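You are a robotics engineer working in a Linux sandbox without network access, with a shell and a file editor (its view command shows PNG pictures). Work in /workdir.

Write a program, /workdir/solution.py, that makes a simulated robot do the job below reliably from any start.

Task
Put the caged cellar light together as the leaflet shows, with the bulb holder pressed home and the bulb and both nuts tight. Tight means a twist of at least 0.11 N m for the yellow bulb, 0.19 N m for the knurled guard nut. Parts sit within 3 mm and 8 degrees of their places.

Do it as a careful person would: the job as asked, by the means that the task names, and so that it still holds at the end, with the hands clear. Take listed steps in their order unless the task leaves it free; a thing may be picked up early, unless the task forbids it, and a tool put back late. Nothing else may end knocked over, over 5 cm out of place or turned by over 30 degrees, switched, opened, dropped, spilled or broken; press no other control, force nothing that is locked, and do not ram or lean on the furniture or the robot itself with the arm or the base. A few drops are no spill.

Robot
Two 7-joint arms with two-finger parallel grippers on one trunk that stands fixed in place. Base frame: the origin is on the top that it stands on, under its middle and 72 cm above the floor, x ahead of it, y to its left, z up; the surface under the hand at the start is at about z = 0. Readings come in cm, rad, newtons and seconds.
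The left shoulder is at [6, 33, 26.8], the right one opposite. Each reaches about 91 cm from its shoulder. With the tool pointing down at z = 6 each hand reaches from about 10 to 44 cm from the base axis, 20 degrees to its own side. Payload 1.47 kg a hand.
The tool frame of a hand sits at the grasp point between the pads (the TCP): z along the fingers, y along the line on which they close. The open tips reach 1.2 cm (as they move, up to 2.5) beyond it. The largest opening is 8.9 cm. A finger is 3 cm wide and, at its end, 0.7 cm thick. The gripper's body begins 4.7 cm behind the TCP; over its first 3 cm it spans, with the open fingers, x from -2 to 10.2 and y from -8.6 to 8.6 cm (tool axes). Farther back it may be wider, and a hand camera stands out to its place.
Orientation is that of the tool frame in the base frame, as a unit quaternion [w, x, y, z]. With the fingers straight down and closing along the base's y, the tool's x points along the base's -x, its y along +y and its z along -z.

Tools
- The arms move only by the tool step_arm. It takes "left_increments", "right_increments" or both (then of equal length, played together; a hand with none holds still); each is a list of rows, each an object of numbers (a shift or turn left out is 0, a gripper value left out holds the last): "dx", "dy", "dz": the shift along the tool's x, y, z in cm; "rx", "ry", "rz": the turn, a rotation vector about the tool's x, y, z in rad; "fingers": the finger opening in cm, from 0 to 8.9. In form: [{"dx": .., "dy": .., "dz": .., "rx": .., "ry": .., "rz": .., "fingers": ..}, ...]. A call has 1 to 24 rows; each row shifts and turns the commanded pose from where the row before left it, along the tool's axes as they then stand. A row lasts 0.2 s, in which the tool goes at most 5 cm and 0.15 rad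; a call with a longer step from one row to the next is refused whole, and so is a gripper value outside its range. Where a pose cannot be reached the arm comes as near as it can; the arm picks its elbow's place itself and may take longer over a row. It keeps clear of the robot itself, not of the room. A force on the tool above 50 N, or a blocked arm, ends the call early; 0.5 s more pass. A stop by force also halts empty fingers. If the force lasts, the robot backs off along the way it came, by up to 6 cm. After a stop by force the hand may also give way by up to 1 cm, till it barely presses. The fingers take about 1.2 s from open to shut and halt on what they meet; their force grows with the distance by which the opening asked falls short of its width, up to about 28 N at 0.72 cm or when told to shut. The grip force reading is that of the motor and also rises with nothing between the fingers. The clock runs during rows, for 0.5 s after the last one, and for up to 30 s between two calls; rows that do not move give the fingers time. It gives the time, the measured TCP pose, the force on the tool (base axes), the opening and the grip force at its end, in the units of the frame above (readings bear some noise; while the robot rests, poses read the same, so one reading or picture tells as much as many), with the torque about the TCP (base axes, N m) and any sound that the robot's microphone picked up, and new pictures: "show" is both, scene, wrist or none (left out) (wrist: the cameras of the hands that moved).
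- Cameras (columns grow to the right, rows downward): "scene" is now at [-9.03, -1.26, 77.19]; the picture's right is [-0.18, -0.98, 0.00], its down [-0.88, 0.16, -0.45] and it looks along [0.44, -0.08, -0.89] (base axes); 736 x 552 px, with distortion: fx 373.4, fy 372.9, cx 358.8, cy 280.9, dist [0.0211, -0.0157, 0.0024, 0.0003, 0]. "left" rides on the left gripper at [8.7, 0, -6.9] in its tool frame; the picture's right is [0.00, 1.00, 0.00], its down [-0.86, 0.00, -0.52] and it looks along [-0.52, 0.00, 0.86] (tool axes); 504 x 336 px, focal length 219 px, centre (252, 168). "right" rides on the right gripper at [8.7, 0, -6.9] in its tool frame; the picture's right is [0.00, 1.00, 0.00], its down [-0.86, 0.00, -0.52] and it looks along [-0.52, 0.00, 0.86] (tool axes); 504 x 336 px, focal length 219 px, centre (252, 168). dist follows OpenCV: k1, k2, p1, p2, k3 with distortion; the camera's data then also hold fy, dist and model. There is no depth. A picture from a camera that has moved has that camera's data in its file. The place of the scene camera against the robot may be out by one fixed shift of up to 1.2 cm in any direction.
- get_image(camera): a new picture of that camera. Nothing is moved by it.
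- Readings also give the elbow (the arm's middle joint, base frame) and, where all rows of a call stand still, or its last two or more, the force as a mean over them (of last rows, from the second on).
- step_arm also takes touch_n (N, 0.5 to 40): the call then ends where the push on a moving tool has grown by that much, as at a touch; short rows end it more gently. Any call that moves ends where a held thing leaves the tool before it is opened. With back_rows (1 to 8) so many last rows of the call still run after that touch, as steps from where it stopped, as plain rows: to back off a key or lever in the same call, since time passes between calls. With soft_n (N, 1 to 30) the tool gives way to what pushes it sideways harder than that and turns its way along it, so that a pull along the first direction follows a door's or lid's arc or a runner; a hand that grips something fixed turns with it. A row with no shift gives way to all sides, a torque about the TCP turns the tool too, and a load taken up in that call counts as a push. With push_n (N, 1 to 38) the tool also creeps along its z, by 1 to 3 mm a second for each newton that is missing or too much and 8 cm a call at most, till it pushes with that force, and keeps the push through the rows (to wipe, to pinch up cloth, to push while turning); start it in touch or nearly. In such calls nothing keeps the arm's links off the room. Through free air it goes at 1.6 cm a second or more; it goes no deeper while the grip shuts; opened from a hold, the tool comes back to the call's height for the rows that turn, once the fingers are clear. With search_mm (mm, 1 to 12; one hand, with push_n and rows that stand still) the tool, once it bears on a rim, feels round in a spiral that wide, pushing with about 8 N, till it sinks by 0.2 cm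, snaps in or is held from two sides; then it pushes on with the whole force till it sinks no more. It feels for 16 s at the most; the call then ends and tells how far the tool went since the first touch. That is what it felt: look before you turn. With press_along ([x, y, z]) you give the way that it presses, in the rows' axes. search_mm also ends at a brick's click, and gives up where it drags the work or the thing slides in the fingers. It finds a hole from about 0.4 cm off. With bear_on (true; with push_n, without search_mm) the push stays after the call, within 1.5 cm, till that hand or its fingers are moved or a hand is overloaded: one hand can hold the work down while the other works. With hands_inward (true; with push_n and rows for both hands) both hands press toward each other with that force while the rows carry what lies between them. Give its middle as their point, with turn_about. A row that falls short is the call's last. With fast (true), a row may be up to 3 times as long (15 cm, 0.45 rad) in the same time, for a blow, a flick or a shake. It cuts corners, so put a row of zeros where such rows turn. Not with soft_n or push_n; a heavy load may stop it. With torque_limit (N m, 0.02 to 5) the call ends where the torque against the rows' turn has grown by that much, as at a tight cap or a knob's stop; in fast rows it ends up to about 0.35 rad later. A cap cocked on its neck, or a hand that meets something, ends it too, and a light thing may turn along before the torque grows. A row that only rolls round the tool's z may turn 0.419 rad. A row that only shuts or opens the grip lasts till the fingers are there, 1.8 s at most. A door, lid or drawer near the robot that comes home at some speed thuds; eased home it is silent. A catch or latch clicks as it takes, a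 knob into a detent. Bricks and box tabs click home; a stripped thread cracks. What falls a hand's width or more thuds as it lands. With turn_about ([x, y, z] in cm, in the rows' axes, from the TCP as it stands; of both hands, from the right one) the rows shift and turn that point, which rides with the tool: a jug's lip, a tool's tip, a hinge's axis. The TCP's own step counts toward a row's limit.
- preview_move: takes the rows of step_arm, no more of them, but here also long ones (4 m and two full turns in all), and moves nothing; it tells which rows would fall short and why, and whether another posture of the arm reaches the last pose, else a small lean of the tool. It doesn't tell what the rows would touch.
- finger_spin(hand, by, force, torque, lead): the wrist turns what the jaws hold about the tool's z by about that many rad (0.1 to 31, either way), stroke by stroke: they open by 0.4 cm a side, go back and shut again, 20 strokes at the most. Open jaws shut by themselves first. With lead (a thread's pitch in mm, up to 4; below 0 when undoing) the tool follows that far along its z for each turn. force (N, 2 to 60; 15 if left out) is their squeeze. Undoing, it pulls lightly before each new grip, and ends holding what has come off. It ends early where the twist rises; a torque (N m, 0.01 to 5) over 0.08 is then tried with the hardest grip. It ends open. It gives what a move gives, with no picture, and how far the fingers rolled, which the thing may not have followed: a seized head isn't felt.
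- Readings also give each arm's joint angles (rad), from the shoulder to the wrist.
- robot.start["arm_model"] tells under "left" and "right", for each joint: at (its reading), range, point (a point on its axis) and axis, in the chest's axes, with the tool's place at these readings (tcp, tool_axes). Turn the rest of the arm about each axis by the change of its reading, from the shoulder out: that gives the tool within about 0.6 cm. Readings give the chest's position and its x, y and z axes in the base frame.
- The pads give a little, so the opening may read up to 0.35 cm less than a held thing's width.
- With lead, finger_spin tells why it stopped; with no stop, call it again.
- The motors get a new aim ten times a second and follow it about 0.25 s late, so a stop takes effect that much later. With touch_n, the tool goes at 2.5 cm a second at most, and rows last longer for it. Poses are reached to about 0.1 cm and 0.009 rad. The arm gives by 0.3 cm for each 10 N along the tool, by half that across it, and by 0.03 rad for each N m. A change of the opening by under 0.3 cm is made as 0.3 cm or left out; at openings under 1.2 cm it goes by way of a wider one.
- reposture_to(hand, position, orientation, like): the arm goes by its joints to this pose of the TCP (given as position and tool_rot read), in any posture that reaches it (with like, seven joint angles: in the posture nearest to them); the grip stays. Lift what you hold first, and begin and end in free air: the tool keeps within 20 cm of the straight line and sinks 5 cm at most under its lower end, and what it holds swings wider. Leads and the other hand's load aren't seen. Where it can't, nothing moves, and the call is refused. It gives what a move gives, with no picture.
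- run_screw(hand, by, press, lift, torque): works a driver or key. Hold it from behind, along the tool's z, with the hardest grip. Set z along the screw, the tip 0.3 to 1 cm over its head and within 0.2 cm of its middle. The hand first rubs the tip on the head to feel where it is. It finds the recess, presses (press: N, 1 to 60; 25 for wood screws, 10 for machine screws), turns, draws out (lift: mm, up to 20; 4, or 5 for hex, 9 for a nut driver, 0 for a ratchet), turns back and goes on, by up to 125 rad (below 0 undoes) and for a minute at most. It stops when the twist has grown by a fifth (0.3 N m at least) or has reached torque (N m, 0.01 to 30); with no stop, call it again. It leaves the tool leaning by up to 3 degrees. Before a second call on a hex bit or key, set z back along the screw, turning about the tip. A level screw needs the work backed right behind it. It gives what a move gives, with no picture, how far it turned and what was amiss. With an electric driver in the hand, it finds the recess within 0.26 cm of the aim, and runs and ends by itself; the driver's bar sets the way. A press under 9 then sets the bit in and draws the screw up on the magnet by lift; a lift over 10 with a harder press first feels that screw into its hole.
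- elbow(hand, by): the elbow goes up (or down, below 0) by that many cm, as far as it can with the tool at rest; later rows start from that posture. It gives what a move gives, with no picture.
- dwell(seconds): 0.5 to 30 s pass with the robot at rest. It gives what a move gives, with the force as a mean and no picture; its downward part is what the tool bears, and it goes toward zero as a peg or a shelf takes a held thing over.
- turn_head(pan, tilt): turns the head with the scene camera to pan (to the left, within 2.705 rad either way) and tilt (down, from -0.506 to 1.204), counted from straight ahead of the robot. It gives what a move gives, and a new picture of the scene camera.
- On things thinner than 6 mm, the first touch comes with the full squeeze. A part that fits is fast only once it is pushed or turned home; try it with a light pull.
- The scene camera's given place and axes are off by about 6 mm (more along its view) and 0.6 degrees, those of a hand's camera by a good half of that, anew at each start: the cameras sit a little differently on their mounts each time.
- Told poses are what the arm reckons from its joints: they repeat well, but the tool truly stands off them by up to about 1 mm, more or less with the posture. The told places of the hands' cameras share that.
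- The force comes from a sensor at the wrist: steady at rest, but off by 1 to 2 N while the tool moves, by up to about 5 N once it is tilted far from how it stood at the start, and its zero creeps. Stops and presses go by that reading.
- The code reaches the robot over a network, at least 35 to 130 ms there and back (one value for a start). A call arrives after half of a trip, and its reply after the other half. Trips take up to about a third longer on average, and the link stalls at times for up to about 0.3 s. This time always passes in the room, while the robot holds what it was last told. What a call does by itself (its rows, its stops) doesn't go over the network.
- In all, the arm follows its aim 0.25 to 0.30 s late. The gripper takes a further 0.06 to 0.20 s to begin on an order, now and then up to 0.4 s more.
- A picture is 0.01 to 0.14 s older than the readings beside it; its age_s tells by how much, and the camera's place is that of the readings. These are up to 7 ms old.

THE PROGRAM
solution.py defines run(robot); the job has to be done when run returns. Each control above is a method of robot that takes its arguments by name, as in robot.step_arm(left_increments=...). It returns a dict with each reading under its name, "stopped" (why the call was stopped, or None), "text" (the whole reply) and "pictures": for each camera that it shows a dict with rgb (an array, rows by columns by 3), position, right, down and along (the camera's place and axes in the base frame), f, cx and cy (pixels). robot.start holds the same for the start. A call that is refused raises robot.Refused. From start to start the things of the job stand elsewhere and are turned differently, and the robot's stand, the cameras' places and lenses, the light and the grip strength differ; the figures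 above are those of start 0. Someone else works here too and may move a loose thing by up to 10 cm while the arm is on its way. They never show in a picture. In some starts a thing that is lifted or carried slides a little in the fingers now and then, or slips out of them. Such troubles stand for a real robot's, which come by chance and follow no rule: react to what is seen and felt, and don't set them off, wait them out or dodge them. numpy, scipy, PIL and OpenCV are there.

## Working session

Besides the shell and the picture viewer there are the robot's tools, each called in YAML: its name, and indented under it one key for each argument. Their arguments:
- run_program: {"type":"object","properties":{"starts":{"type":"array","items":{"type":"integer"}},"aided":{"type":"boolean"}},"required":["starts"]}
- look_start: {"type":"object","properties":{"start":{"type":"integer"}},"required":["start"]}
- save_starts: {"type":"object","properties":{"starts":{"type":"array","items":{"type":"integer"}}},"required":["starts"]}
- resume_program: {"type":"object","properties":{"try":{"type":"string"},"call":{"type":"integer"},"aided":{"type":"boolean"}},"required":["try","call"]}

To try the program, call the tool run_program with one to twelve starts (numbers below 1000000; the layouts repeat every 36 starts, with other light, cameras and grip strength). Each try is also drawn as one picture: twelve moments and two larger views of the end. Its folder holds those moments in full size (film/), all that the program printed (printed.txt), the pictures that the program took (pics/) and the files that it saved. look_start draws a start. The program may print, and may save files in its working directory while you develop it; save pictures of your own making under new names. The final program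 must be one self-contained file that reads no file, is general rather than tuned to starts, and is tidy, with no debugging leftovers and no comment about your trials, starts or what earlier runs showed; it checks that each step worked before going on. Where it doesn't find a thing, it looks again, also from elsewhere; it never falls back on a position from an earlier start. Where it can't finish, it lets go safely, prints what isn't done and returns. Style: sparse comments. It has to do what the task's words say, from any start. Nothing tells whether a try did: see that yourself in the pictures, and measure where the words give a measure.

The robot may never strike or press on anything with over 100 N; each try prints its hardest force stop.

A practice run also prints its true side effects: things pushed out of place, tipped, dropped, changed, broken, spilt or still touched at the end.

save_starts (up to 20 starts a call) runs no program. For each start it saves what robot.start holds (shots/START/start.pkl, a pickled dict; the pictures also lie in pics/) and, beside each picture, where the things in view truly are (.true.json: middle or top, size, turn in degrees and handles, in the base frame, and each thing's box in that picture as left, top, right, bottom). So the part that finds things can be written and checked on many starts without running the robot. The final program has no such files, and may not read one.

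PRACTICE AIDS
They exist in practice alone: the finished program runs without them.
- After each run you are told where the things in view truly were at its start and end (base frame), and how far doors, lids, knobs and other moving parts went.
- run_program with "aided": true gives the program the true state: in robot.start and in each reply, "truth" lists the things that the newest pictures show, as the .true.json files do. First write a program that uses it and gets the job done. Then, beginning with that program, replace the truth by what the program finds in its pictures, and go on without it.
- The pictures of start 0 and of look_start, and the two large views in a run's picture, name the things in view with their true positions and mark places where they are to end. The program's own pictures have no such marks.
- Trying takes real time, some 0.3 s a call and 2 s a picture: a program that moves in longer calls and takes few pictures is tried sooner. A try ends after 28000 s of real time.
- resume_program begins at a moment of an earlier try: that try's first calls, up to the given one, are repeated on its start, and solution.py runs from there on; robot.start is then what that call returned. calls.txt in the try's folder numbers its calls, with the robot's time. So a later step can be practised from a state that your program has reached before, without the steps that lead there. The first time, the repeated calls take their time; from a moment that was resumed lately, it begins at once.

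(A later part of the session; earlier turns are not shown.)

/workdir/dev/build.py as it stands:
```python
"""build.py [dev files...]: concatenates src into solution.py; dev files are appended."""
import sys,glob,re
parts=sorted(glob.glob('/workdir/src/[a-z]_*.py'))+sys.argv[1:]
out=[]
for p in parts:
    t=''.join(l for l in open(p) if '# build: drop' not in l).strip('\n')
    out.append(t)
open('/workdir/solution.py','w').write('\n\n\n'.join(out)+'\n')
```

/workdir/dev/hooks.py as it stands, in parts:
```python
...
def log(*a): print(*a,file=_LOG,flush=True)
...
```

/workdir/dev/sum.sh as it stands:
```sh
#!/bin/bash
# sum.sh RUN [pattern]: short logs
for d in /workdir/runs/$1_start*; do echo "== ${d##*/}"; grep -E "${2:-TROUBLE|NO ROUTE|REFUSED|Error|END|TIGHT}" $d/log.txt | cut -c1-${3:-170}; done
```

```bash
cd /workdir && cat >> dev/hooks.py <<'EOF'
class Abort(Exception): pass
LIMIT=3
def _guard(cls,name):
    f=getattr(cls,name)
    def g(s,*a,**k):
        if s.failures>=LIMIT: raise Abort('too many failures')
        return f(s,*a,**k)
    setattr(cls,name,g)
_guard(Job,'found_seated'); _guard(Job,'tighten')
import os as _os
log('ENV',_os.cpu_count(),{k:v for k,v in _os.environ.items() if 'THREAD' in k},cv2.getNumThreads())
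EOF
python dev/build.py dev/hooks.py && python -m py_compile solution.py && export OMP_NUM_THREADS=1 OPENBLAS_NUM_THREADS=1 && (nohup python dev/replay.py $(seq 0 35) > /tmp/replay.txt 2>&1 &) ; (OMP_NUM_THREADS=1 OPENBLAS_NUM_THREADS=1 nohup python dev/dry.py $(seq 0 35) > /tmp/dry.txt 2>&1 &)
```

```text
(no output)
```

run_program:
  starts: [1,2,3,6,7,8,10,13]

```text
start 1: the program ran to its end; ended at 1541 s after 1071 calls; force stops 0; side effects: none; picture: runs/042_start1/film.png
truly, at the start (base frame, cm): copper collar middle [19.9, -31.0, 1.6], turned 143.0 degrees; globe gasket middle [26.2, 13.8, 2.3], turned -90.0 degrees; glass globe middle [45.3, -5.6, 6.1], turned -144.0 degrees; wire guard middle [40.5, 13.8, 7.7], turned 94.0 degrees; porcelain bulb holder middle [36.2, -26.0, 4.2], turned -90.0 degrees; yellow bulb middle [42.9, -40.5, 1.7], turned -60.0 degrees; knurled guard nut middle [27.2, -37.9, 2.0], turned 165.0 degrees; knurled guard nut middle [18.6, -21.3, 0.8], turned -73.0 degrees; light base middle [31.8, -11.0, 3.9], turned -90.0 degrees; cellar light leaflet middle [61.5, -13.1, 13.3], turned -91.0 degrees; light parts board middle [31.2, -11.0, 1.6], turned -90.0 degrees
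truly, at the end (base frame, cm): copper collar middle [31.6, -11.1, 7.1], turned -157.0 degrees; globe gasket middle [31.5, -11.2, 4.4], turned -90.0 degrees; glass globe middle [31.6, -11.1, 10.3], turned -144.0 degrees; wire guard middle [31.5, -11.1, 11.8], turned 87.0 degrees; porcelain bulb holder middle [31.6, -11.1, 6.5], turned -93.0 degrees; yellow bulb middle [31.6, -11.1, 10.5], turned 154.0 degrees; knurled guard nut middle [31.2, -18.3, 6.4], turned 162.0 degrees; knurled guard nut middle [31.9, -3.9, 6.4], turned 176.0 degrees; projector base middle [29.3, 61.7, 5.9], turned -90.0 degrees; slide carrier middle [37.0, 39.3, 3.3], turned 0.0 degrees; lens barrel middle [44.7, 39.6, 3.6], turned -90.0 degrees; fan wheel middle [31.5, 40.3, 2.2], turned -90.0 degrees; projector leaflet middle [63.4, 59.0, 13.3], turned -90.0 degrees; projector lamp middle [34.8, 31.3, 4.6], turned -90.0 degrees; knurled hood nut middle [26.5, 35.6, 1.8], turned -90.0 degrees; barrel holder middle [44.0, 31.3, 4.0], turned -90.0 degrees
calls 1071 cpu 106 troubles 1

start 2: the program ran to its end; ended at 694 s after 406 calls; force stops 0; side effects: none; picture: runs/042_start2/film.png
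truly, at the start (base frame, cm): copper collar middle [18.8, -12.5, 1.4], turned -99.0 degrees; globe gasket middle [26.2, 13.8, 2.3], turned -90.0 degrees; glass globe middle [16.5, -1.7, 5.6], turned 8.0 degrees; wire guard middle [43.3, 10.8, 7.4], turned -136.0 degrees; porcelain bulb holder middle [36.2, -26.0, 4.2], turned -90.0 degrees; yellow bulb middle [49.0, -3.5, 1.8], turned -125.0 degrees; knurled guard nut middle [17.7, -21.8, 0.8], turned -178.0 degrees; knurled guard nut middle [19.2, -34.8, 0.8], turned 131.0 degrees; light base middle [31.8, -11.0, 3.9], turned -90.0 degrees; light parts board middle [31.2, -11.0, 1.6], turned -90.0 degrees; cellar light leaflet middle [62.3, -10.1, 13.3], turned -89.0 degrees; barrel holder middle [44.0, 31.3, 4.0], turned -90.0 degrees; projector lamp middle [34.8, 31.3, 4.6], turned -90.0 degrees
truly, at the end (base frame, cm): copper collar middle [31.1, -11.3, 7.1], turned -85.0 degrees; globe gasket middle [31.0, -11.2, 4.5], turned -97.0 degrees; glass globe middle [31.2, -11.2, 10.3], turned -127.0 degrees; wire guard middle [31.1, -11.3, 11.8], turned -90.0 degrees; porcelain bulb holder middle [31.1, -11.2, 6.5], turned -90.0 degrees; yellow bulb middle [31.1, -11.2, 10.5], turned 20.0 degrees; knurled guard nut middle [17.7, -21.8, 0.8], turned -178.0 degrees; knurled guard nut middle [19.2, -34.8, 0.8], turned 131.0 degrees; barrel holder middle [44.0, 31.3, 4.0], turned -90.0 degrees; projector lamp middle [34.8, 31.3, 4.6], turned -90.0 degrees; lens barrel middle [44.7, 39.6, 3.6], turned -90.0 degrees; cellar light leaflet middle [62.3, -10.1, 13.3], turned -89.0 degrees; projector parts board middle [36.0, 35.8, 1.4], turned -90.0 degrees; slide carrier middle [37.0, 39.3, 3.3], turned 0.0 degrees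; knurled hood nut middle [26.5, 30.0, 1.8], turned -90.0 degrees; fan wheel middle [31.5, 40.3, 2.2], turned -90.0 degrees
EXC ~^^^^^^
  File "solution.py", line 2132, in g
    if s.failures>=LIMIT: raise Abort('too many failures')
                          ^^^^^^^^^^^^^^^^^^^^^^^^^^^^^^^^
<run_path>.Abort: too many failures

calls 406 cpu 92 troubles 3

start 3: the program ran to its end; ended at 616 s after 398 calls; force stops 0; side effects: none; picture: runs/042_start3/film.png
truly, at the start (base frame, cm): copper collar middle [21.9, 7.4, 2.0], turned -137.0 degrees; globe gasket middle [26.2, 18.8, 2.3], turned -90.0 degrees; glass globe middle [39.7, 17.8, 6.8], turned -91.0 degrees; wire guard middle [45.5, -0.5, 6.5], turned 71.0 degrees; porcelain bulb holder middle [36.2, -21.0, 4.2], turned -90.0 degrees; yellow bulb middle [48.6, -20.1, 1.8], turned 130.0 degrees; knurled guard nut middle [43.8, -27.1, 0.8], turned -28.0 degrees; knurled guard nut middle [16.5, -25.3, 0.8], turned 119.0 degrees; light base middle [31.8, -6.0, 3.9], turned -90.0 degrees; light parts board middle [31.2, -6.0, 1.6], turned -90.0 degrees; projector lamp middle [34.8, 36.3, 4.6], turned -90.0 degrees; barrel holder middle [44.0, 36.3, 4.0], turned -90.0 degrees; cellar light leaflet middle [63.4, -6.0, 13.3], turned -90.0 degrees; knurled hood nut middle [26.5, 35.0, 1.8], turned -90.0 degrees; projector parts board middle [36.0, 40.8, 1.4], turned -90.0 degrees; knurled hood nut middle [26.5, 40.6, 1.8], turned -90.0 degrees
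truly, at the end (base frame, cm): copper collar middle [31.3, -6.1, 7.1], turned -157.0 degrees; globe gasket middle [31.3, -6.1, 4.5], turned -94.0 degrees; glass globe middle [31.4, -6.0, 10.3], turned -127.0 degrees; wire guard middle [31.4, -6.0, 11.8], turned 88.0 degrees; porcelain bulb holder middle [31.3, -6.0, 6.5], turned -92.0 degrees; yellow bulb middle [31.3, -6.1, 10.5], turned -44.0 degrees; knurled guard nut middle [43.8, -27.1, 0.8], turned -28.0 degrees; knurled guard nut middle [16.5, -25.3, 0.8], turned 119.0 degrees; cellar light leaflet middle [63.4, -6.0, 13.3], turned -90.0 degrees; barrel holder middle [44.0, 36.3, 4.0], turned -90.0 degrees; projector lamp middle [34.8, 36.3, 4.6], turned -90.0 degrees; lens barrel middle [44.7, 44.7, 3.6], turned -90.0 degrees; light base middle [31.9, -6.1, 3.9], turned -92.0 degrees; projector parts board middle [36.0, 40.8, 1.4], turned -90.0 degrees; slide carrier middle [37.0, 44.3, 3.3], turned 0.0 degrees; knurled hood nut middle [26.5, 35.0, 1.8], turned -90.0 degrees
EXC ~^^^^^^
  File "solution.py", line 2132, in g
    if s.failures>=LIMIT: raise Abort('too many failures')
                          ^^^^^^^^^^^^^^^^^^^^^^^^^^^^^^^^
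<run_path>.Abort: too many failures

calls 398 cpu 88 troubles 3

start 6: the program ran to its end; ended at 572 s after 327 calls; force stops 0; side effects: none; picture: runs/042_start6/film.png
truly, at the start (base frame, cm): copper collar middle [39.9, -26.5, 0.8], turned 20.0 degrees; globe gasket middle [21.2, 13.8, 2.3], turned -90.0 degrees; glass globe middle [12.0, -15.7, 6.1], turned 9.0 degrees; wire guard middle [41.0, 8.4, 7.0], turned -66.0 degrees; porcelain bulb holder middle [31.2, -26.0, 4.2], turned -90.0 degrees; yellow bulb middle [26.2, -37.6, 3.0], turned 160.0 degrees; knurled guard nut middle [35.6, -7.0, 2.0], turned 134.0 degrees; knurled guard nut middle [39.5, -38.7, 0.8], turned -60.0 degrees; cellar light leaflet middle [58.4, -11.0, 13.3], turned -90.0 degrees; light base middle [26.8, -11.0, 3.9], turned -90.0 degrees; light parts board middle [26.2, -11.0, 1.6], turned -90.0 degrees; barrel holder middle [39.0, 31.3, 4.0], turned -90.0 degrees; projector lamp middle [29.8, 31.3, 4.6], turned -90.0 degrees
truly, at the end (base frame, cm): copper collar middle [26.0, -10.9, 7.1], turned 139.0 degrees; globe gasket middle [25.9, -10.8, 4.5], turned -173.0 degrees; glass globe middle [11.9, -15.7, 6.1], turned 9.0 degrees; wire guard middle [41.0, 8.4, 7.0], turned -66.0 degrees; porcelain bulb holder middle [26.0, -10.9, 6.5], turned -91.0 degrees; yellow bulb middle [26.0, -10.9, 10.5], turned 151.0 degrees; knurled guard nut middle [35.6, -7.0, 2.0], turned 134.0 degrees; knurled guard nut middle [39.5, -38.7, 0.8], turned -60.0 degrees; barrel holder middle [39.0, 31.3, 4.0], turned -90.0 degrees; projector lamp middle [29.8, 31.3, 4.6], turned -90.0 degrees; lens barrel middle [39.7, 39.6, 3.6], turned -90.0 degrees; cellar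 light leaflet middle [58.4, -11.0, 13.3], turned -90.0 degrees; projector parts board middle [31.0, 35.8, 1.4], turned -90.0 degrees; slide carrier middle [32.0, 39.3, 3.3], turned 0.0 degrees; knurled hood nut middle [21.5, 30.0, 1.8], turned -90.0 degrees; fan wheel middle [26.5, 40.3, 2.2], turned -90.0 degrees
EXC ~^^^^^^
  File "solution.py", line 2132, in g
    if s.failures>=LIMIT: raise Abort('too many failures')
                          ^^^^^^^^^^^^^^^^^^^^^^^^^^^^^^^^
<run_path>.Abort: too many failures

calls 327 cpu 95 troubles 3

start 7: the program ran to its end; ended at 523 s after 321 calls; force stops 0; side effects: none; picture: runs/042_start7/film.png
truly, at the start (base frame, cm): copper collar middle [20.8, 4.0, 1.9], turned -7.0 degrees; globe gasket middle [26.2, 13.8, 2.3], turned -90.0 degrees; glass globe middle [17.6, -24.1, 6.2], turned 4.0 degrees; wire guard middle [40.5, 14.8, 7.7], turned 158.0 degrees; porcelain bulb holder middle [36.2, -26.0, 4.2], turned -90.0 degrees; yellow bulb middle [30.2, -33.7, 3.0], turned -26.0 degrees; knurled guard nut middle [40.8, -37.1, 2.0], turned 0.0 degrees; knurled guard nut middle [44.8, -13.7, 0.8], turned -151.0 degrees; light base middle [31.8, -11.0, 3.9], turned -90.0 degrees; light parts board middle [31.2, -11.0, 1.6], turned -90.0 degrees; cellar light leaflet middle [59.0, -19.1, 13.3], turned -90.0 degrees
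truly, at the end (base frame, cm): copper collar middle [31.5, -11.0, 7.1], turned 51.0 degrees; globe gasket middle [31.4, -11.0, 4.5], turned -87.0 degrees; glass globe middle [17.6, -24.1, 6.2], turned 3.0 degrees; wire guard middle [40.5, 14.7, 7.7], turned 158.0 degrees; porcelain bulb holder middle [31.5, -11.0, 6.5], turned -90.0 degrees; yellow bulb middle [31.5, -11.0, 10.5], turned -79.0 degrees; knurled guard nut middle [40.9, -37.2, 2.0], turned 0.0 degrees; knurled guard nut middle [44.8, -13.7, 0.8], turned -151.0 degrees; barrel holder middle [44.0, 31.3, 4.0], turned -90.0 degrees; projector lamp middle [34.8, 31.3, 4.6], turned -90.0 degrees; lens barrel middle [44.7, 39.6, 3.6], turned -90.0 degrees; projector parts board middle [36.0, 35.8, 1.4], turned -90.0 degrees; slide carrier middle [37.0, 39.3, 3.3], turned 0.0 degrees; knurled hood nut middle [26.5, 30.0, 1.8], turned -90.0 degrees; cellar light leaflet middle [59.0, -19.1, 13.3], turned -90.0 degrees; fan wheel middle [31.5, 40.3, 2.2], turned -90.0 degrees
EXC ~^^^^^^
  File "solution.py", line 2132, in g
    if s.failures>=LIMIT: raise Abort('too many failures')
                          ^^^^^^^^^^^^^^^^^^^^^^^^^^^^^^^^
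<run_path>.Abort: too many failures

calls 321 cpu 86 troubles 3

start 8: the program ran to its end; ended at 252 s after 154 calls; force stops 0; side effects: none; picture: runs/042_start8/film.png
truly, at the start (base frame, cm): copper collar middle [40.4, -19.4, 0.8], turned 100.0 degrees; globe gasket middle [21.2, 18.8, 2.3], turned -90.0 degrees; glass globe middle [21.2, 9.0, 6.8], turned -90.0 degrees; wire guard middle [37.8, 14.8, 7.5], turned 40.0 degrees; porcelain bulb holder middle [31.2, -21.0, 4.2], turned -90.0 degrees; yellow bulb middle [18.5, -22.2, 2.9], turned 73.0 degrees; knurled guard nut middle [14.0, 2.9, 0.8], turned 77.0 degrees; knurled guard nut middle [37.9, -33.1, 0.8], turned -72.0 degrees; cellar light leaflet middle [58.4, -6.0, 13.3], turned -90.0 degrees; light base middle [26.8, -6.0, 3.9], turned -90.0 degrees; light parts board middle [26.2, -6.0, 1.6], turned -90.0 degrees; barrel holder middle [39.0, 36.3, 4.0], turned -90.0 degrees; projector lamp middle [29.8, 36.3, 4.6], turned -90.0 degrees
truly, at the end (base frame, cm): copper collar middle [26.2, -6.1, 7.1], turned 83.0 degrees; globe gasket middle [21.2, 18.8, 2.3], turned -90.0 degrees; glass globe middle [21.2, 9.0, 6.8], turned -90.0 degrees; wire guard middle [37.8, 14.8, 7.5], turned 40.0 degrees; porcelain bulb holder middle [26.2, -6.1, 6.5], turned -90.0 degrees; yellow bulb middle [18.5, -22.2, 2.9], turned 73.0 degrees; knurled guard nut middle [14.0, 2.9, 0.8], turned 77.0 degrees; knurled guard nut middle [37.9, -33.1, 0.8], turned -72.0 degrees; cellar light leaflet middle [58.4, -6.0, 13.3], turned -90.0 degrees; barrel holder middle [39.0, 36.3, 4.0], turned -90.0 degrees; projector lamp middle [29.8, 36.3, 4.6], turned -90.0 degrees; lens barrel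 middle [39.7, 44.7, 3.6], turned -90.0 degrees; projector parts board middle [31.0, 40.8, 1.4], turned -90.0 degrees; slide carrier middle [32.0, 44.3, 3.3], turned 0.0 degrees
EXC ~^^^^^^
  File "solution.py", line 2132, in g
    if s.failures>=LIMIT: raise Abort('too many failures')
                          ^^^^^^^^^^^^^^^^^^^^^^^^^^^^^^^^
<run_path>.Abort: too many failures

calls 154 cpu 51 troubles 3

start 10: the program ran to its end; ended at 625 s after 395 calls; force stops 0; side effects: none; picture: runs/042_start10/film.png
truly, at the start (base frame, cm): copper collar middle [13.6, 0.9, 0.8], turned -38.0 degrees; globe gasket middle [21.2, 18.8, 2.3], turned -90.0 degrees; glass globe middle [39.8, -7.8, 6.2], turned -167.0 degrees; wire guard middle [40.2, 14.0, 7.1], turned -108.0 degrees; porcelain bulb holder middle [31.2, -21.0, 4.2], turned -90.0 degrees; yellow bulb middle [41.7, -22.1, 1.8], turned -20.0 degrees; knurled guard nut middle [12.4, -16.4, 0.8], turned 77.0 degrees; knurled guard nut middle [25.0, -32.5, 2.0], turned 46.0 degrees; cellar light leaflet middle [57.7, -1.8, 13.3], turned -92.0 degrees; light base middle [26.8, -6.0, 3.9], turned -90.0 degrees; light parts board middle [26.2, -6.0, 1.6], turned -90.0 degrees
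truly, at the end (base frame, cm): copper collar middle [26.3, -6.3, 7.1], turned -83.0 degrees; globe gasket middle [26.1, -6.2, 4.5], turned -141.0 degrees; glass globe middle [26.2, -6.3, 10.3], turned -152.0 degrees; wire guard middle [26.2, -6.2, 11.8], turned -91.0 degrees; porcelain bulb holder middle [26.2, -6.3, 6.5], turned -91.0 degrees; yellow bulb middle [26.2, -6.3, 10.5], turned 115.0 degrees; knurled guard nut middle [12.4, -16.4, 0.8], turned 77.0 degrees; knurled guard nut middle [25.0, -32.5, 2.0], turned 46.0 degrees; cellar light leaflet middle [57.7, -1.8, 13.3], turned -92.0 degrees; barrel holder middle [39.0, 36.3, 4.0], turned -90.0 degrees; projector lamp middle [29.8, 36.3, 4.6], turned -90.0 degrees; lens barrel middle [39.7, 44.6, 3.6], turned -90.0 degrees; projector parts board middle [31.0, 40.8, 1.4], turned -90.0 degrees; light base middle [26.8, -6.3, 3.9], turned -91.0 degrees; slide carrier middle [32.0, 44.3, 3.3], turned 0.0 degrees; knurled hood nut middle [21.5, 35.0, 1.8], turned -90.0 degrees
EXC ~^^^^^^
  File "solution.py", line 2132, in g
    if s.failures>=LIMIT: raise Abort('too many failures')
                          ^^^^^^^^^^^^^^^^^^^^^^^^^^^^^^^^
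<run_path>.Abort: too many failures

calls 395 cpu 84 troubles 3

start 13: the program ran to its end; ended at 382 s after 219 calls; force stops 0; side effects: none; picture: runs/042_start13/film.png
truly, at the start (base frame, cm): copper collar middle [17.8, -18.9, 0.8], turned -53.0 degrees; globe gasket middle [26.2, 13.8, 2.3], turned -90.0 degrees; glass globe middle [16.9, 6.5, 5.6], turned 13.0 degrees; wire guard middle [42.6, 16.8, 7.3], turned -56.0 degrees; porcelain bulb holder middle [36.2, -26.0, 4.2], turned -90.0 degrees; yellow bulb middle [19.6, -34.9, 2.3], turned -128.0 degrees; knurled guard nut middle [44.0, -35.5, 0.8], turned 137.0 degrees; knurled guard nut middle [29.8, -40.0, 2.0], turned -36.0 degrees; light base middle [31.8, -11.0, 3.9], turned -90.0 degrees; cellar light leaflet middle [57.0, -17.3, 13.3], turned -90.0 degrees; light parts board middle [31.2, -11.0, 1.6], turned -90.0 degrees
truly, at the end (base frame, cm): copper collar middle [31.4, -11.1, 7.1], turned 6.0 degrees; globe gasket middle [26.2, 13.8, 2.3], turned -90.0 degrees; glass globe middle [16.9, 6.5, 5.6], turned 13.0 degrees; wire guard middle [42.6, 16.9, 7.3], turned -56.0 degrees; porcelain bulb holder middle [31.4, -11.1, 6.5], turned -91.0 degrees; yellow bulb middle [19.8, -34.4, 2.4], turned -133.0 degrees; knurled guard nut middle [44.0, -35.5, 0.8], turned 137.0 degrees; knurled guard nut middle [29.8, -40.0, 2.0], turned -36.0 degrees; light parts board middle [31.2, -11.0, 1.6], turned -90.0 degrees; light base middle [32.0, -11.2, 3.9], turned -91.0 degrees; cellar light leaflet middle [57.0, -17.3, 13.3], turned -90.0 degrees
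EXC ~^^^^^^
  File "solution.py", line 2132, in g
    if s.failures>=LIMIT: raise Abort('too many failures')
                          ^^^^^^^^^^^^^^^^^^^^^^^^^^^^^^^^
<run_path>.Abort: too many failures

calls 219 cpu 52 troubles 3
```

```bash
cd /workdir && dev/sum.sh 042 'ENV|TROUBLE|NO ROUTE|REFUSED|END|TIGHT|STAYS.*False'; cat /tmp/replay.txt
```

```text
== 042_start1
ENV 2 {'OPENBLAS_NUM_THREADS': '1', 'OMP_NUM_THREADS': '1'} 2
NO ROUTE left True [-0.68 -0.3  -0.02  1.9  -0.01  1.6   1.44] [ 1.03  0.7   0.46  1.55 -0.52  0.84  2.14]
  #84 reposture_to REFUSED it found no way there; nothing moved {'hand': 'left', 'position': [19.6, -30.78, 9.55], 'orientation': [0.08, 0.97, 0.22, 0.05], 'like': [1.03,
TROUBLE reposture_to was refused: it found no way there; nothing moved
TIGHT bulb after 5 strokes of 120
NO ROUTE left True [1.22 0.56 0.04 1.67 0.23 1.07 0.87] [ 0.91  0.05 -0.04  2.35  0.4   0.7   1.59]
NO ROUTE left True [1.22 0.56 0.04 1.67 0.23 1.07 0.87] [0.17 0.06 0.7  2.36 0.34 0.68 1.63]
NO ROUTE left True [1.22 0.56 0.04 1.67 0.23 1.07 0.87] [ 1.87  0.09 -1.01  2.34  0.5   0.73  1.51]
NO ROUTE left True [0.75 0.04 0.12 2.36 0.39 0.7  1.59] [-0.7  -0.3   0.    1.9   0.    1.6   1.59]
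NO ROUTE left True [0.75 0.04 0.12 2.36 0.39 0.7  1.59] [-0.7 -0.3  0.   1.9  0.   1.6  0. ]
TIGHT left nut after 26 strokes of 90
NO ROUTE right True [-0.54 -0.45  0.32  2.82  0.16  1.03 -0.11] [ 0.1  -0.43  0.26  2.78  0.48  0.88  1.09]
NO ROUTE right True [-0.54 -0.45  0.32  2.82  0.16  1.03 -0.11] [ 0.88 -0.49 -0.56  2.8   0.    0.8   1.46]
NO ROUTE right True [-0.54 -0.45  0.32  2.82  0.16  1.03 -0.11] [ 1.44 -0.92 -1.16  2.76 -0.69  0.99  2.  ]
NO ROUTE right True [ 0.1  -0.44  0.26  2.78  0.48  0.89  1.08] [-0.7  -0.3   0.    1.9   0.    1.6   1.08]
NO ROUTE right True [ 0.1  -0.44  0.26  2.78  0.48  0.89  1.08] [-0.7 -0.3  0.   1.9  0.   1.6  0. ]
TIGHT right nut after 24 strokes of 90
TIGHT left nut after 30 strokes of 90
END cpu 106
== 042_start10
ENV 2 {'OPENBLAS_NUM_THREADS': '1', 'OMP_NUM_THREADS': '1'} 2
TIGHT bulb after 5 strokes of 120
  #366 reposture_to REFUSED it found no way there; nothing moved {'hand': 'left', 'position': [12.79, -16.6, 18.92], 'orientation': [-0.03, 0.96, -0.26, -0.13], 'like': [
TROUBLE reposture_to was refused: it found no way there; nothing moved
  #381 reposture_to REFUSED it found no way there; nothing moved {'hand': 'left', 'position': [12.78, -16.59, 18.92], 'orientation': [-0.03, 0.96, -0.26, -0.13], 'like': 
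TROUBLE reposture_to was refused: it found no way there; nothing moved
  #395 reposture_to REFUSED it found no way there; nothing moved {'hand': 'left', 'position': [12.18, -16.0, 24.15], 'orientation': [-0.07, 0.86, -0.5, -0.11], 'like': [0
TROUBLE reposture_to was refused: it found no way there; nothing moved
END cpu 84
== 042_start13
ENV 2 {'OPENBLAS_NUM_THREADS': '1', 'OMP_NUM_THREADS': '1'} 2
  #142 reposture_to REFUSED it found no way there; nothing moved {'hand': 'left', 'position': [15.31, -13.87, 22.48], 'orientation': [0.14, -0.65, 0.68, 0.32], 'like': [1
TROUBLE reposture_to was refused: it found no way there; nothing moved
  #177 reposture_to REFUSED it found no way there; nothing moved {'hand': 'left', 'position': [15.31, -13.87, 22.48], 'orientation': [0.14, -0.65, 0.68, 0.32], 'like': [1
TROUBLE reposture_to was refused: it found no way there; nothing moved
  #212 reposture_to REFUSED it found no way there; nothing moved {'hand': 'left', 'position': [15.31, -13.87, 22.48], 'orientation': [0.14, -0.65, 0.68, 0.32], 'like': [1
TROUBLE reposture_to was refused: it found no way there; nothing moved
END cpu 52
== 042_start2
ENV 2 {'OPENBLAS_NUM_THREADS': '1', 'OMP_NUM_THREADS': '1'} 2
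TIGHT bulb after 5 strokes of 120
NO ROUTE right True [ 0.65  0.18  0.82  1.94 -0.24  1.5  -0.18] [ 1.15 -0.35  0.11  2.67  0.05  0.81 -2.19]
NO ROUTE right True [ 0.65  0.18  0.82  1.94 -0.24  1.5  -0.18] [ 1.79 -0.4  -0.55  2.67 -0.28  0.84 -1.94]
NO ROUTE right True [ 0.65  0.18  0.82  1.94 -0.24  1.5  -0.18] [ 0.62 -0.42  0.64  2.66  0.33  0.85 -2.41]
NO ROUTE right True [ 1.12 -0.35  0.13  2.68  0.06  0.81 -2.2 ] [ 0.82 -0.49 -0.08  2.44 -0.04  1.19 -0.29]
NO ROUTE right True [ 1.12 -0.35  0.13  2.68  0.06  0.81 -2.2 ] [ 0.26 -0.53  0.39  2.43  0.21  1.21 -0.52]
NO ROUTE right True [ 1.12 -0.35  0.13  2.68  0.06  0.81 -2.2 ] [ 1.65 -0.71 -0.75  2.41 -0.48  1.32  0.12]
  #376 reposture_to REFUSED it found no way there; nothing moved {'hand': 'left', 'position': [18.05, -22.03, 18.92], 'orientation': [-0.03, 0.96, -0.26, -0.13], 'like': 
TROUBLE reposture_to was refused: it found no way there; nothing moved
  #391 reposture_to REFUSED it found no way there; nothing moved {'hand': 'left', 'position': [18.03, -22.09, 18.93], 'orientation': [-0.03, 0.96, -0.26, -0.13], 'like': 
TROUBLE reposture_to was refused: it found no way there; nothing moved
  #406 reposture_to REFUSED it found no way there; nothing moved {'hand': 'left', 'position': [18.08, -21.99, 23.93], 'orientation': [-0.02, 0.98, -0.13, -0.13], 'like': 
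TROUBLE reposture_to was refused: it found no way there; nothing moved
END cpu 92
== 042_start3
ENV 2 {'OPENBLAS_NUM_THREADS': '1', 'OMP_NUM_THREADS': '1'} 2
TIGHT bulb after 5 strokes of 120
  #369 reposture_to REFUSED it found no way there; nothing moved {'hand': 'left', 'position': [17.19, -25.06, 18.92], 'orientation': [0.02, 0.98, 0.13, -0.13], 'like': [1
TROUBLE reposture_to was refused: it found no way there; nothing moved
  #383 reposture_to REFUSED it found no way there; nothing moved {'hand': 'left', 'position': [17.26, -25.18, 18.92], 'orientation': [0.02, 0.98, 0.13, -0.13], 'like': [1
TROUBLE reposture_to was refused: it found no way there; nothing moved
  #398 reposture_to REFUSED it found no way there; nothing moved {'hand': 'left', 'position': [17.05, -24.88, 18.92], 'orientation': [0.07, 0.86, 0.5, -0.11], 'like': [0.
TROUBLE reposture_to was refused: it found no way there; nothing moved
END cpu 88
== 042_start6
ENV 2 {'OPENBLAS_NUM_THREADS': '1', 'OMP_NUM_THREADS': '1'} 2
TIGHT bulb after 5 strokes of 120
NO ROUTE right True [ 1.76 -0.26  0.67  2.58 -0.32  1.55 -2.4 ] [ 1.66 -0.34 -0.32  2.4  -0.11  1.5   0.02]
NO ROUTE right True [ 1.76 -0.26  0.67  2.58 -0.32  1.55 -2.4 ] [ 0.98  0.29  0.05  1.97  0.11  1.79 -1.78]
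  #286 reposture_to REFUSED it found no way there; nothing moved {'hand': 'right', 'position': [-11.26, -23.6, 67.16], 'orientation': [-0.65, 0.7, -0.31, -0.05], 'like': 
TROUBLE reposture_to was refused: it found no way there; nothing moved
NO ROUTE right True [ 1.77 -0.26  0.66  2.59 -0.32  1.55 -2.39] [ 1.67 -0.34 -0.32  2.41 -0.11  1.49  0.02]
NO ROUTE right True [ 1.77 -0.26  0.66  2.59 -0.32  1.55 -2.39] [ 0.99  0.29  0.04  1.97  0.12  1.78 -1.78]
  #307 reposture_to REFUSED it found no way there; nothing moved {'hand': 'left', 'position': [11.61, -15.69, 19.09], 'orientation': [-0.04, 0.14, 0.99, 0.03], 'like': [0
TROUBLE reposture_to was refused: it found no way there; nothing moved
NO ROUTE right True [ 1.96 -0.22  0.47  2.58 -0.35  1.57 -2.34] [ 2.29 -0.51 -0.86  2.39 -0.3   1.55  0.26]
NO ROUTE right True [ 1.96 -0.22  0.47  2.58 -0.35  1.57 -2.34] [ 0.36  0.37  0.73  1.97 -0.01  1.77 -1.61]
NO ROUTE right True [ 1.96 -0.22  0.47  2.58 -0.35  1.57 -2.34] [ 1.67  0.07 -0.49  2.13  0.07  1.68 -2.03]
  #327 reposture_to REFUSED it found no way there; nothing moved {'hand': 'left', 'position': [11.61, -15.64, 19.06], 'orientation': [-0.04, 0.3, 0.95, 0.06], 'like': [1.
TROUBLE reposture_to was refused: it found no way there; nothing moved
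END cpu 95
== 042_start7
ENV 2 {'OPENBLAS_NUM_THREADS': '1', 'OMP_NUM_THREADS': '1'} 2
NO ROUTE left True [ 0.89 -0.01  0.46  2.37 -0.31  1.13 -0.56] [ 1.58 -0.33 -0.24  2.7   2.61 -0.4   0.75]
TIGHT bulb after 5 strokes of 120
  #291 reposture_to REFUSED it found no way there; nothing moved {'hand': 'left', 'position': [17.45, -23.96, 18.99], 'orientation': [0.06, 0.96, 0.28, -0.03], 'like': [1
TROUBLE reposture_to was refused: it found no way there; nothing moved
  #306 reposture_to REFUSED it found no way there; nothing moved {'hand': 'left', 'position': [17.4, -24.04, 19.1], 'orientation': [0.06, 0.96, 0.27, -0.03], 'like': [1.1
TROUBLE reposture_to was refused: it found no way there; nothing moved
  #321 reposture_to REFUSED it found no way there; nothing moved {'hand': 'left', 'position': [17.37, -24.05, 19.14], 'orientation': [0.06, 0.96, 0.26, -0.03], 'like': [1
TROUBLE reposture_to was refused: it found no way there; nothing moved
END cpu 86
== 042_start8
ENV 2 {'OPENBLAS_NUM_THREADS': '1', 'OMP_NUM_THREADS': '1'} 2
NO ROUTE left True [-0.68 -0.3  -0.02  1.9  -0.    1.6   0.84] [ 1.22  0.42  0.31  1.94 -0.79  0.81  2.43]
NO ROUTE left True [-0.68 -0.3  -0.02  1.9  -0.    1.6   0.84] [ 0.77  0.57  0.86  1.91 -1.07  1.    2.58]
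  #125 reposture_to REFUSED it found no way there; nothing moved {'hand': 'left', 'position': [16.19, -22.63, 10.39], 'orientation': [0.1, 0.96, 0.18, 0.2], 'like': [1.22
TROUBLE reposture_to was refused: it found no way there; nothing moved
  #140 reposture_to REFUSED it found no way there; nothing moved {'hand': 'left', 'position': [16.41, -22.53, 20.43], 'orientation': [0.11, 0.97, 0.17, 0.1], 'like': [1.0
TROUBLE reposture_to was refused: it found no way there; nothing moved
NO ROUTE left True [-0.68 -0.3  -0.02  1.9  -0.    1.6   1.83] [ 1.31  0.35  0.13  2.04 -0.47  0.58  2.14]
  #154 reposture_to REFUSED it found no way there; nothing moved {'hand': 'left', 'position': [16.4, -22.52, 10.44], 'orientation': [0.11, 0.97, 0.17, 0.1], 'like': [1.31
TROUBLE reposture_to was refused: it found no way there; nothing moved
END cpu 51
0 bulb 0.0 coll 0.0 bulb 0.0 gask 0.0 glob 0.6 guar 0.1 left 0.0 righ 0.4 leaf True cpu 18
1 bulb 0.0 coll 0.0 bulb 0.0 gask 0.0 glob 0.0 guar 0.1 left 0.0 righ 0.0 leaf True cpu 17
2 bulb 0.0 coll 0.0 bulb 0.0 gask 0.0 glob 0.0 guar 0.1 left 0.1 righ 0.0 leaf True cpu 14
3 bulb 0.0 coll 0.0 bulb 0.0 gask 0.0 glob 0.1 guar 0.0 left 0.0 righ 0.0 leaf True cpu 16
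4 bulb 0.0 coll 0.0 bulb 0.1 gask 0.0 glob 0.0 guar 0.0 left 0.0 righ 0.1 leaf True cpu 22
5 bulb 0.0 coll 0.1 bulb 0.0 gask 0.0 glob 0.0 guar 0.1 left 0.0 righ 0.1 leaf True cpu 22
6 bulb 0.0 coll 0.0 bulb 0.0 gask 0.1 glob 0.0 guar 0.0 left 0.0 righ 0.0 leaf True cpu 19
7 bulb 0.0 coll 0.0 bulb 0.1 gask 0.0 glob 0.1 guar 0.1 left 0.1 righ 0.1 leaf True cpu 19
8 bulb 0.0 coll 0.0 bulb 0.0 gask 0.0 glob 0.0 guar 0.2 left 0.0 righ 0.0 leaf True cpu 19
9 bulb 0.0 coll 0.0 bulb 0.0 gask 0.0 glob 0.4 guar 0.0 left 0.1 righ 0.4 leaf True cpu 20
Traceback (most recent call last):
  File "/workdir/dev/replay.py", line 26, in <module>
    else: [check(s) for s in starts]
           ~~~~~^^^
  File "/workdir/dev/replay.py", line 17, in check
    t=time.process_time(); job=explored(s); refs=pickle.load(open(f'/workdir/dev/cache/ref{s}.pkl','rb')); out=[]
                               ~~~~~~~~^^^
  File "/workdir/dev/replay.py", line 15, in explored
    job.explore(); return job
    ~~~~~~~~~~~^^
  File "/workdir/src/h_rig.py", line 92, in explore
    self.find_board()
    ~~~~~~~~~~~~~~~^^
  File "/workdir/src/h_rig.py", line 84, in find_board
    raise Trouble('the board with the base is not to be seen')
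e_arm.Trouble: the board with the base is not to be seen
```

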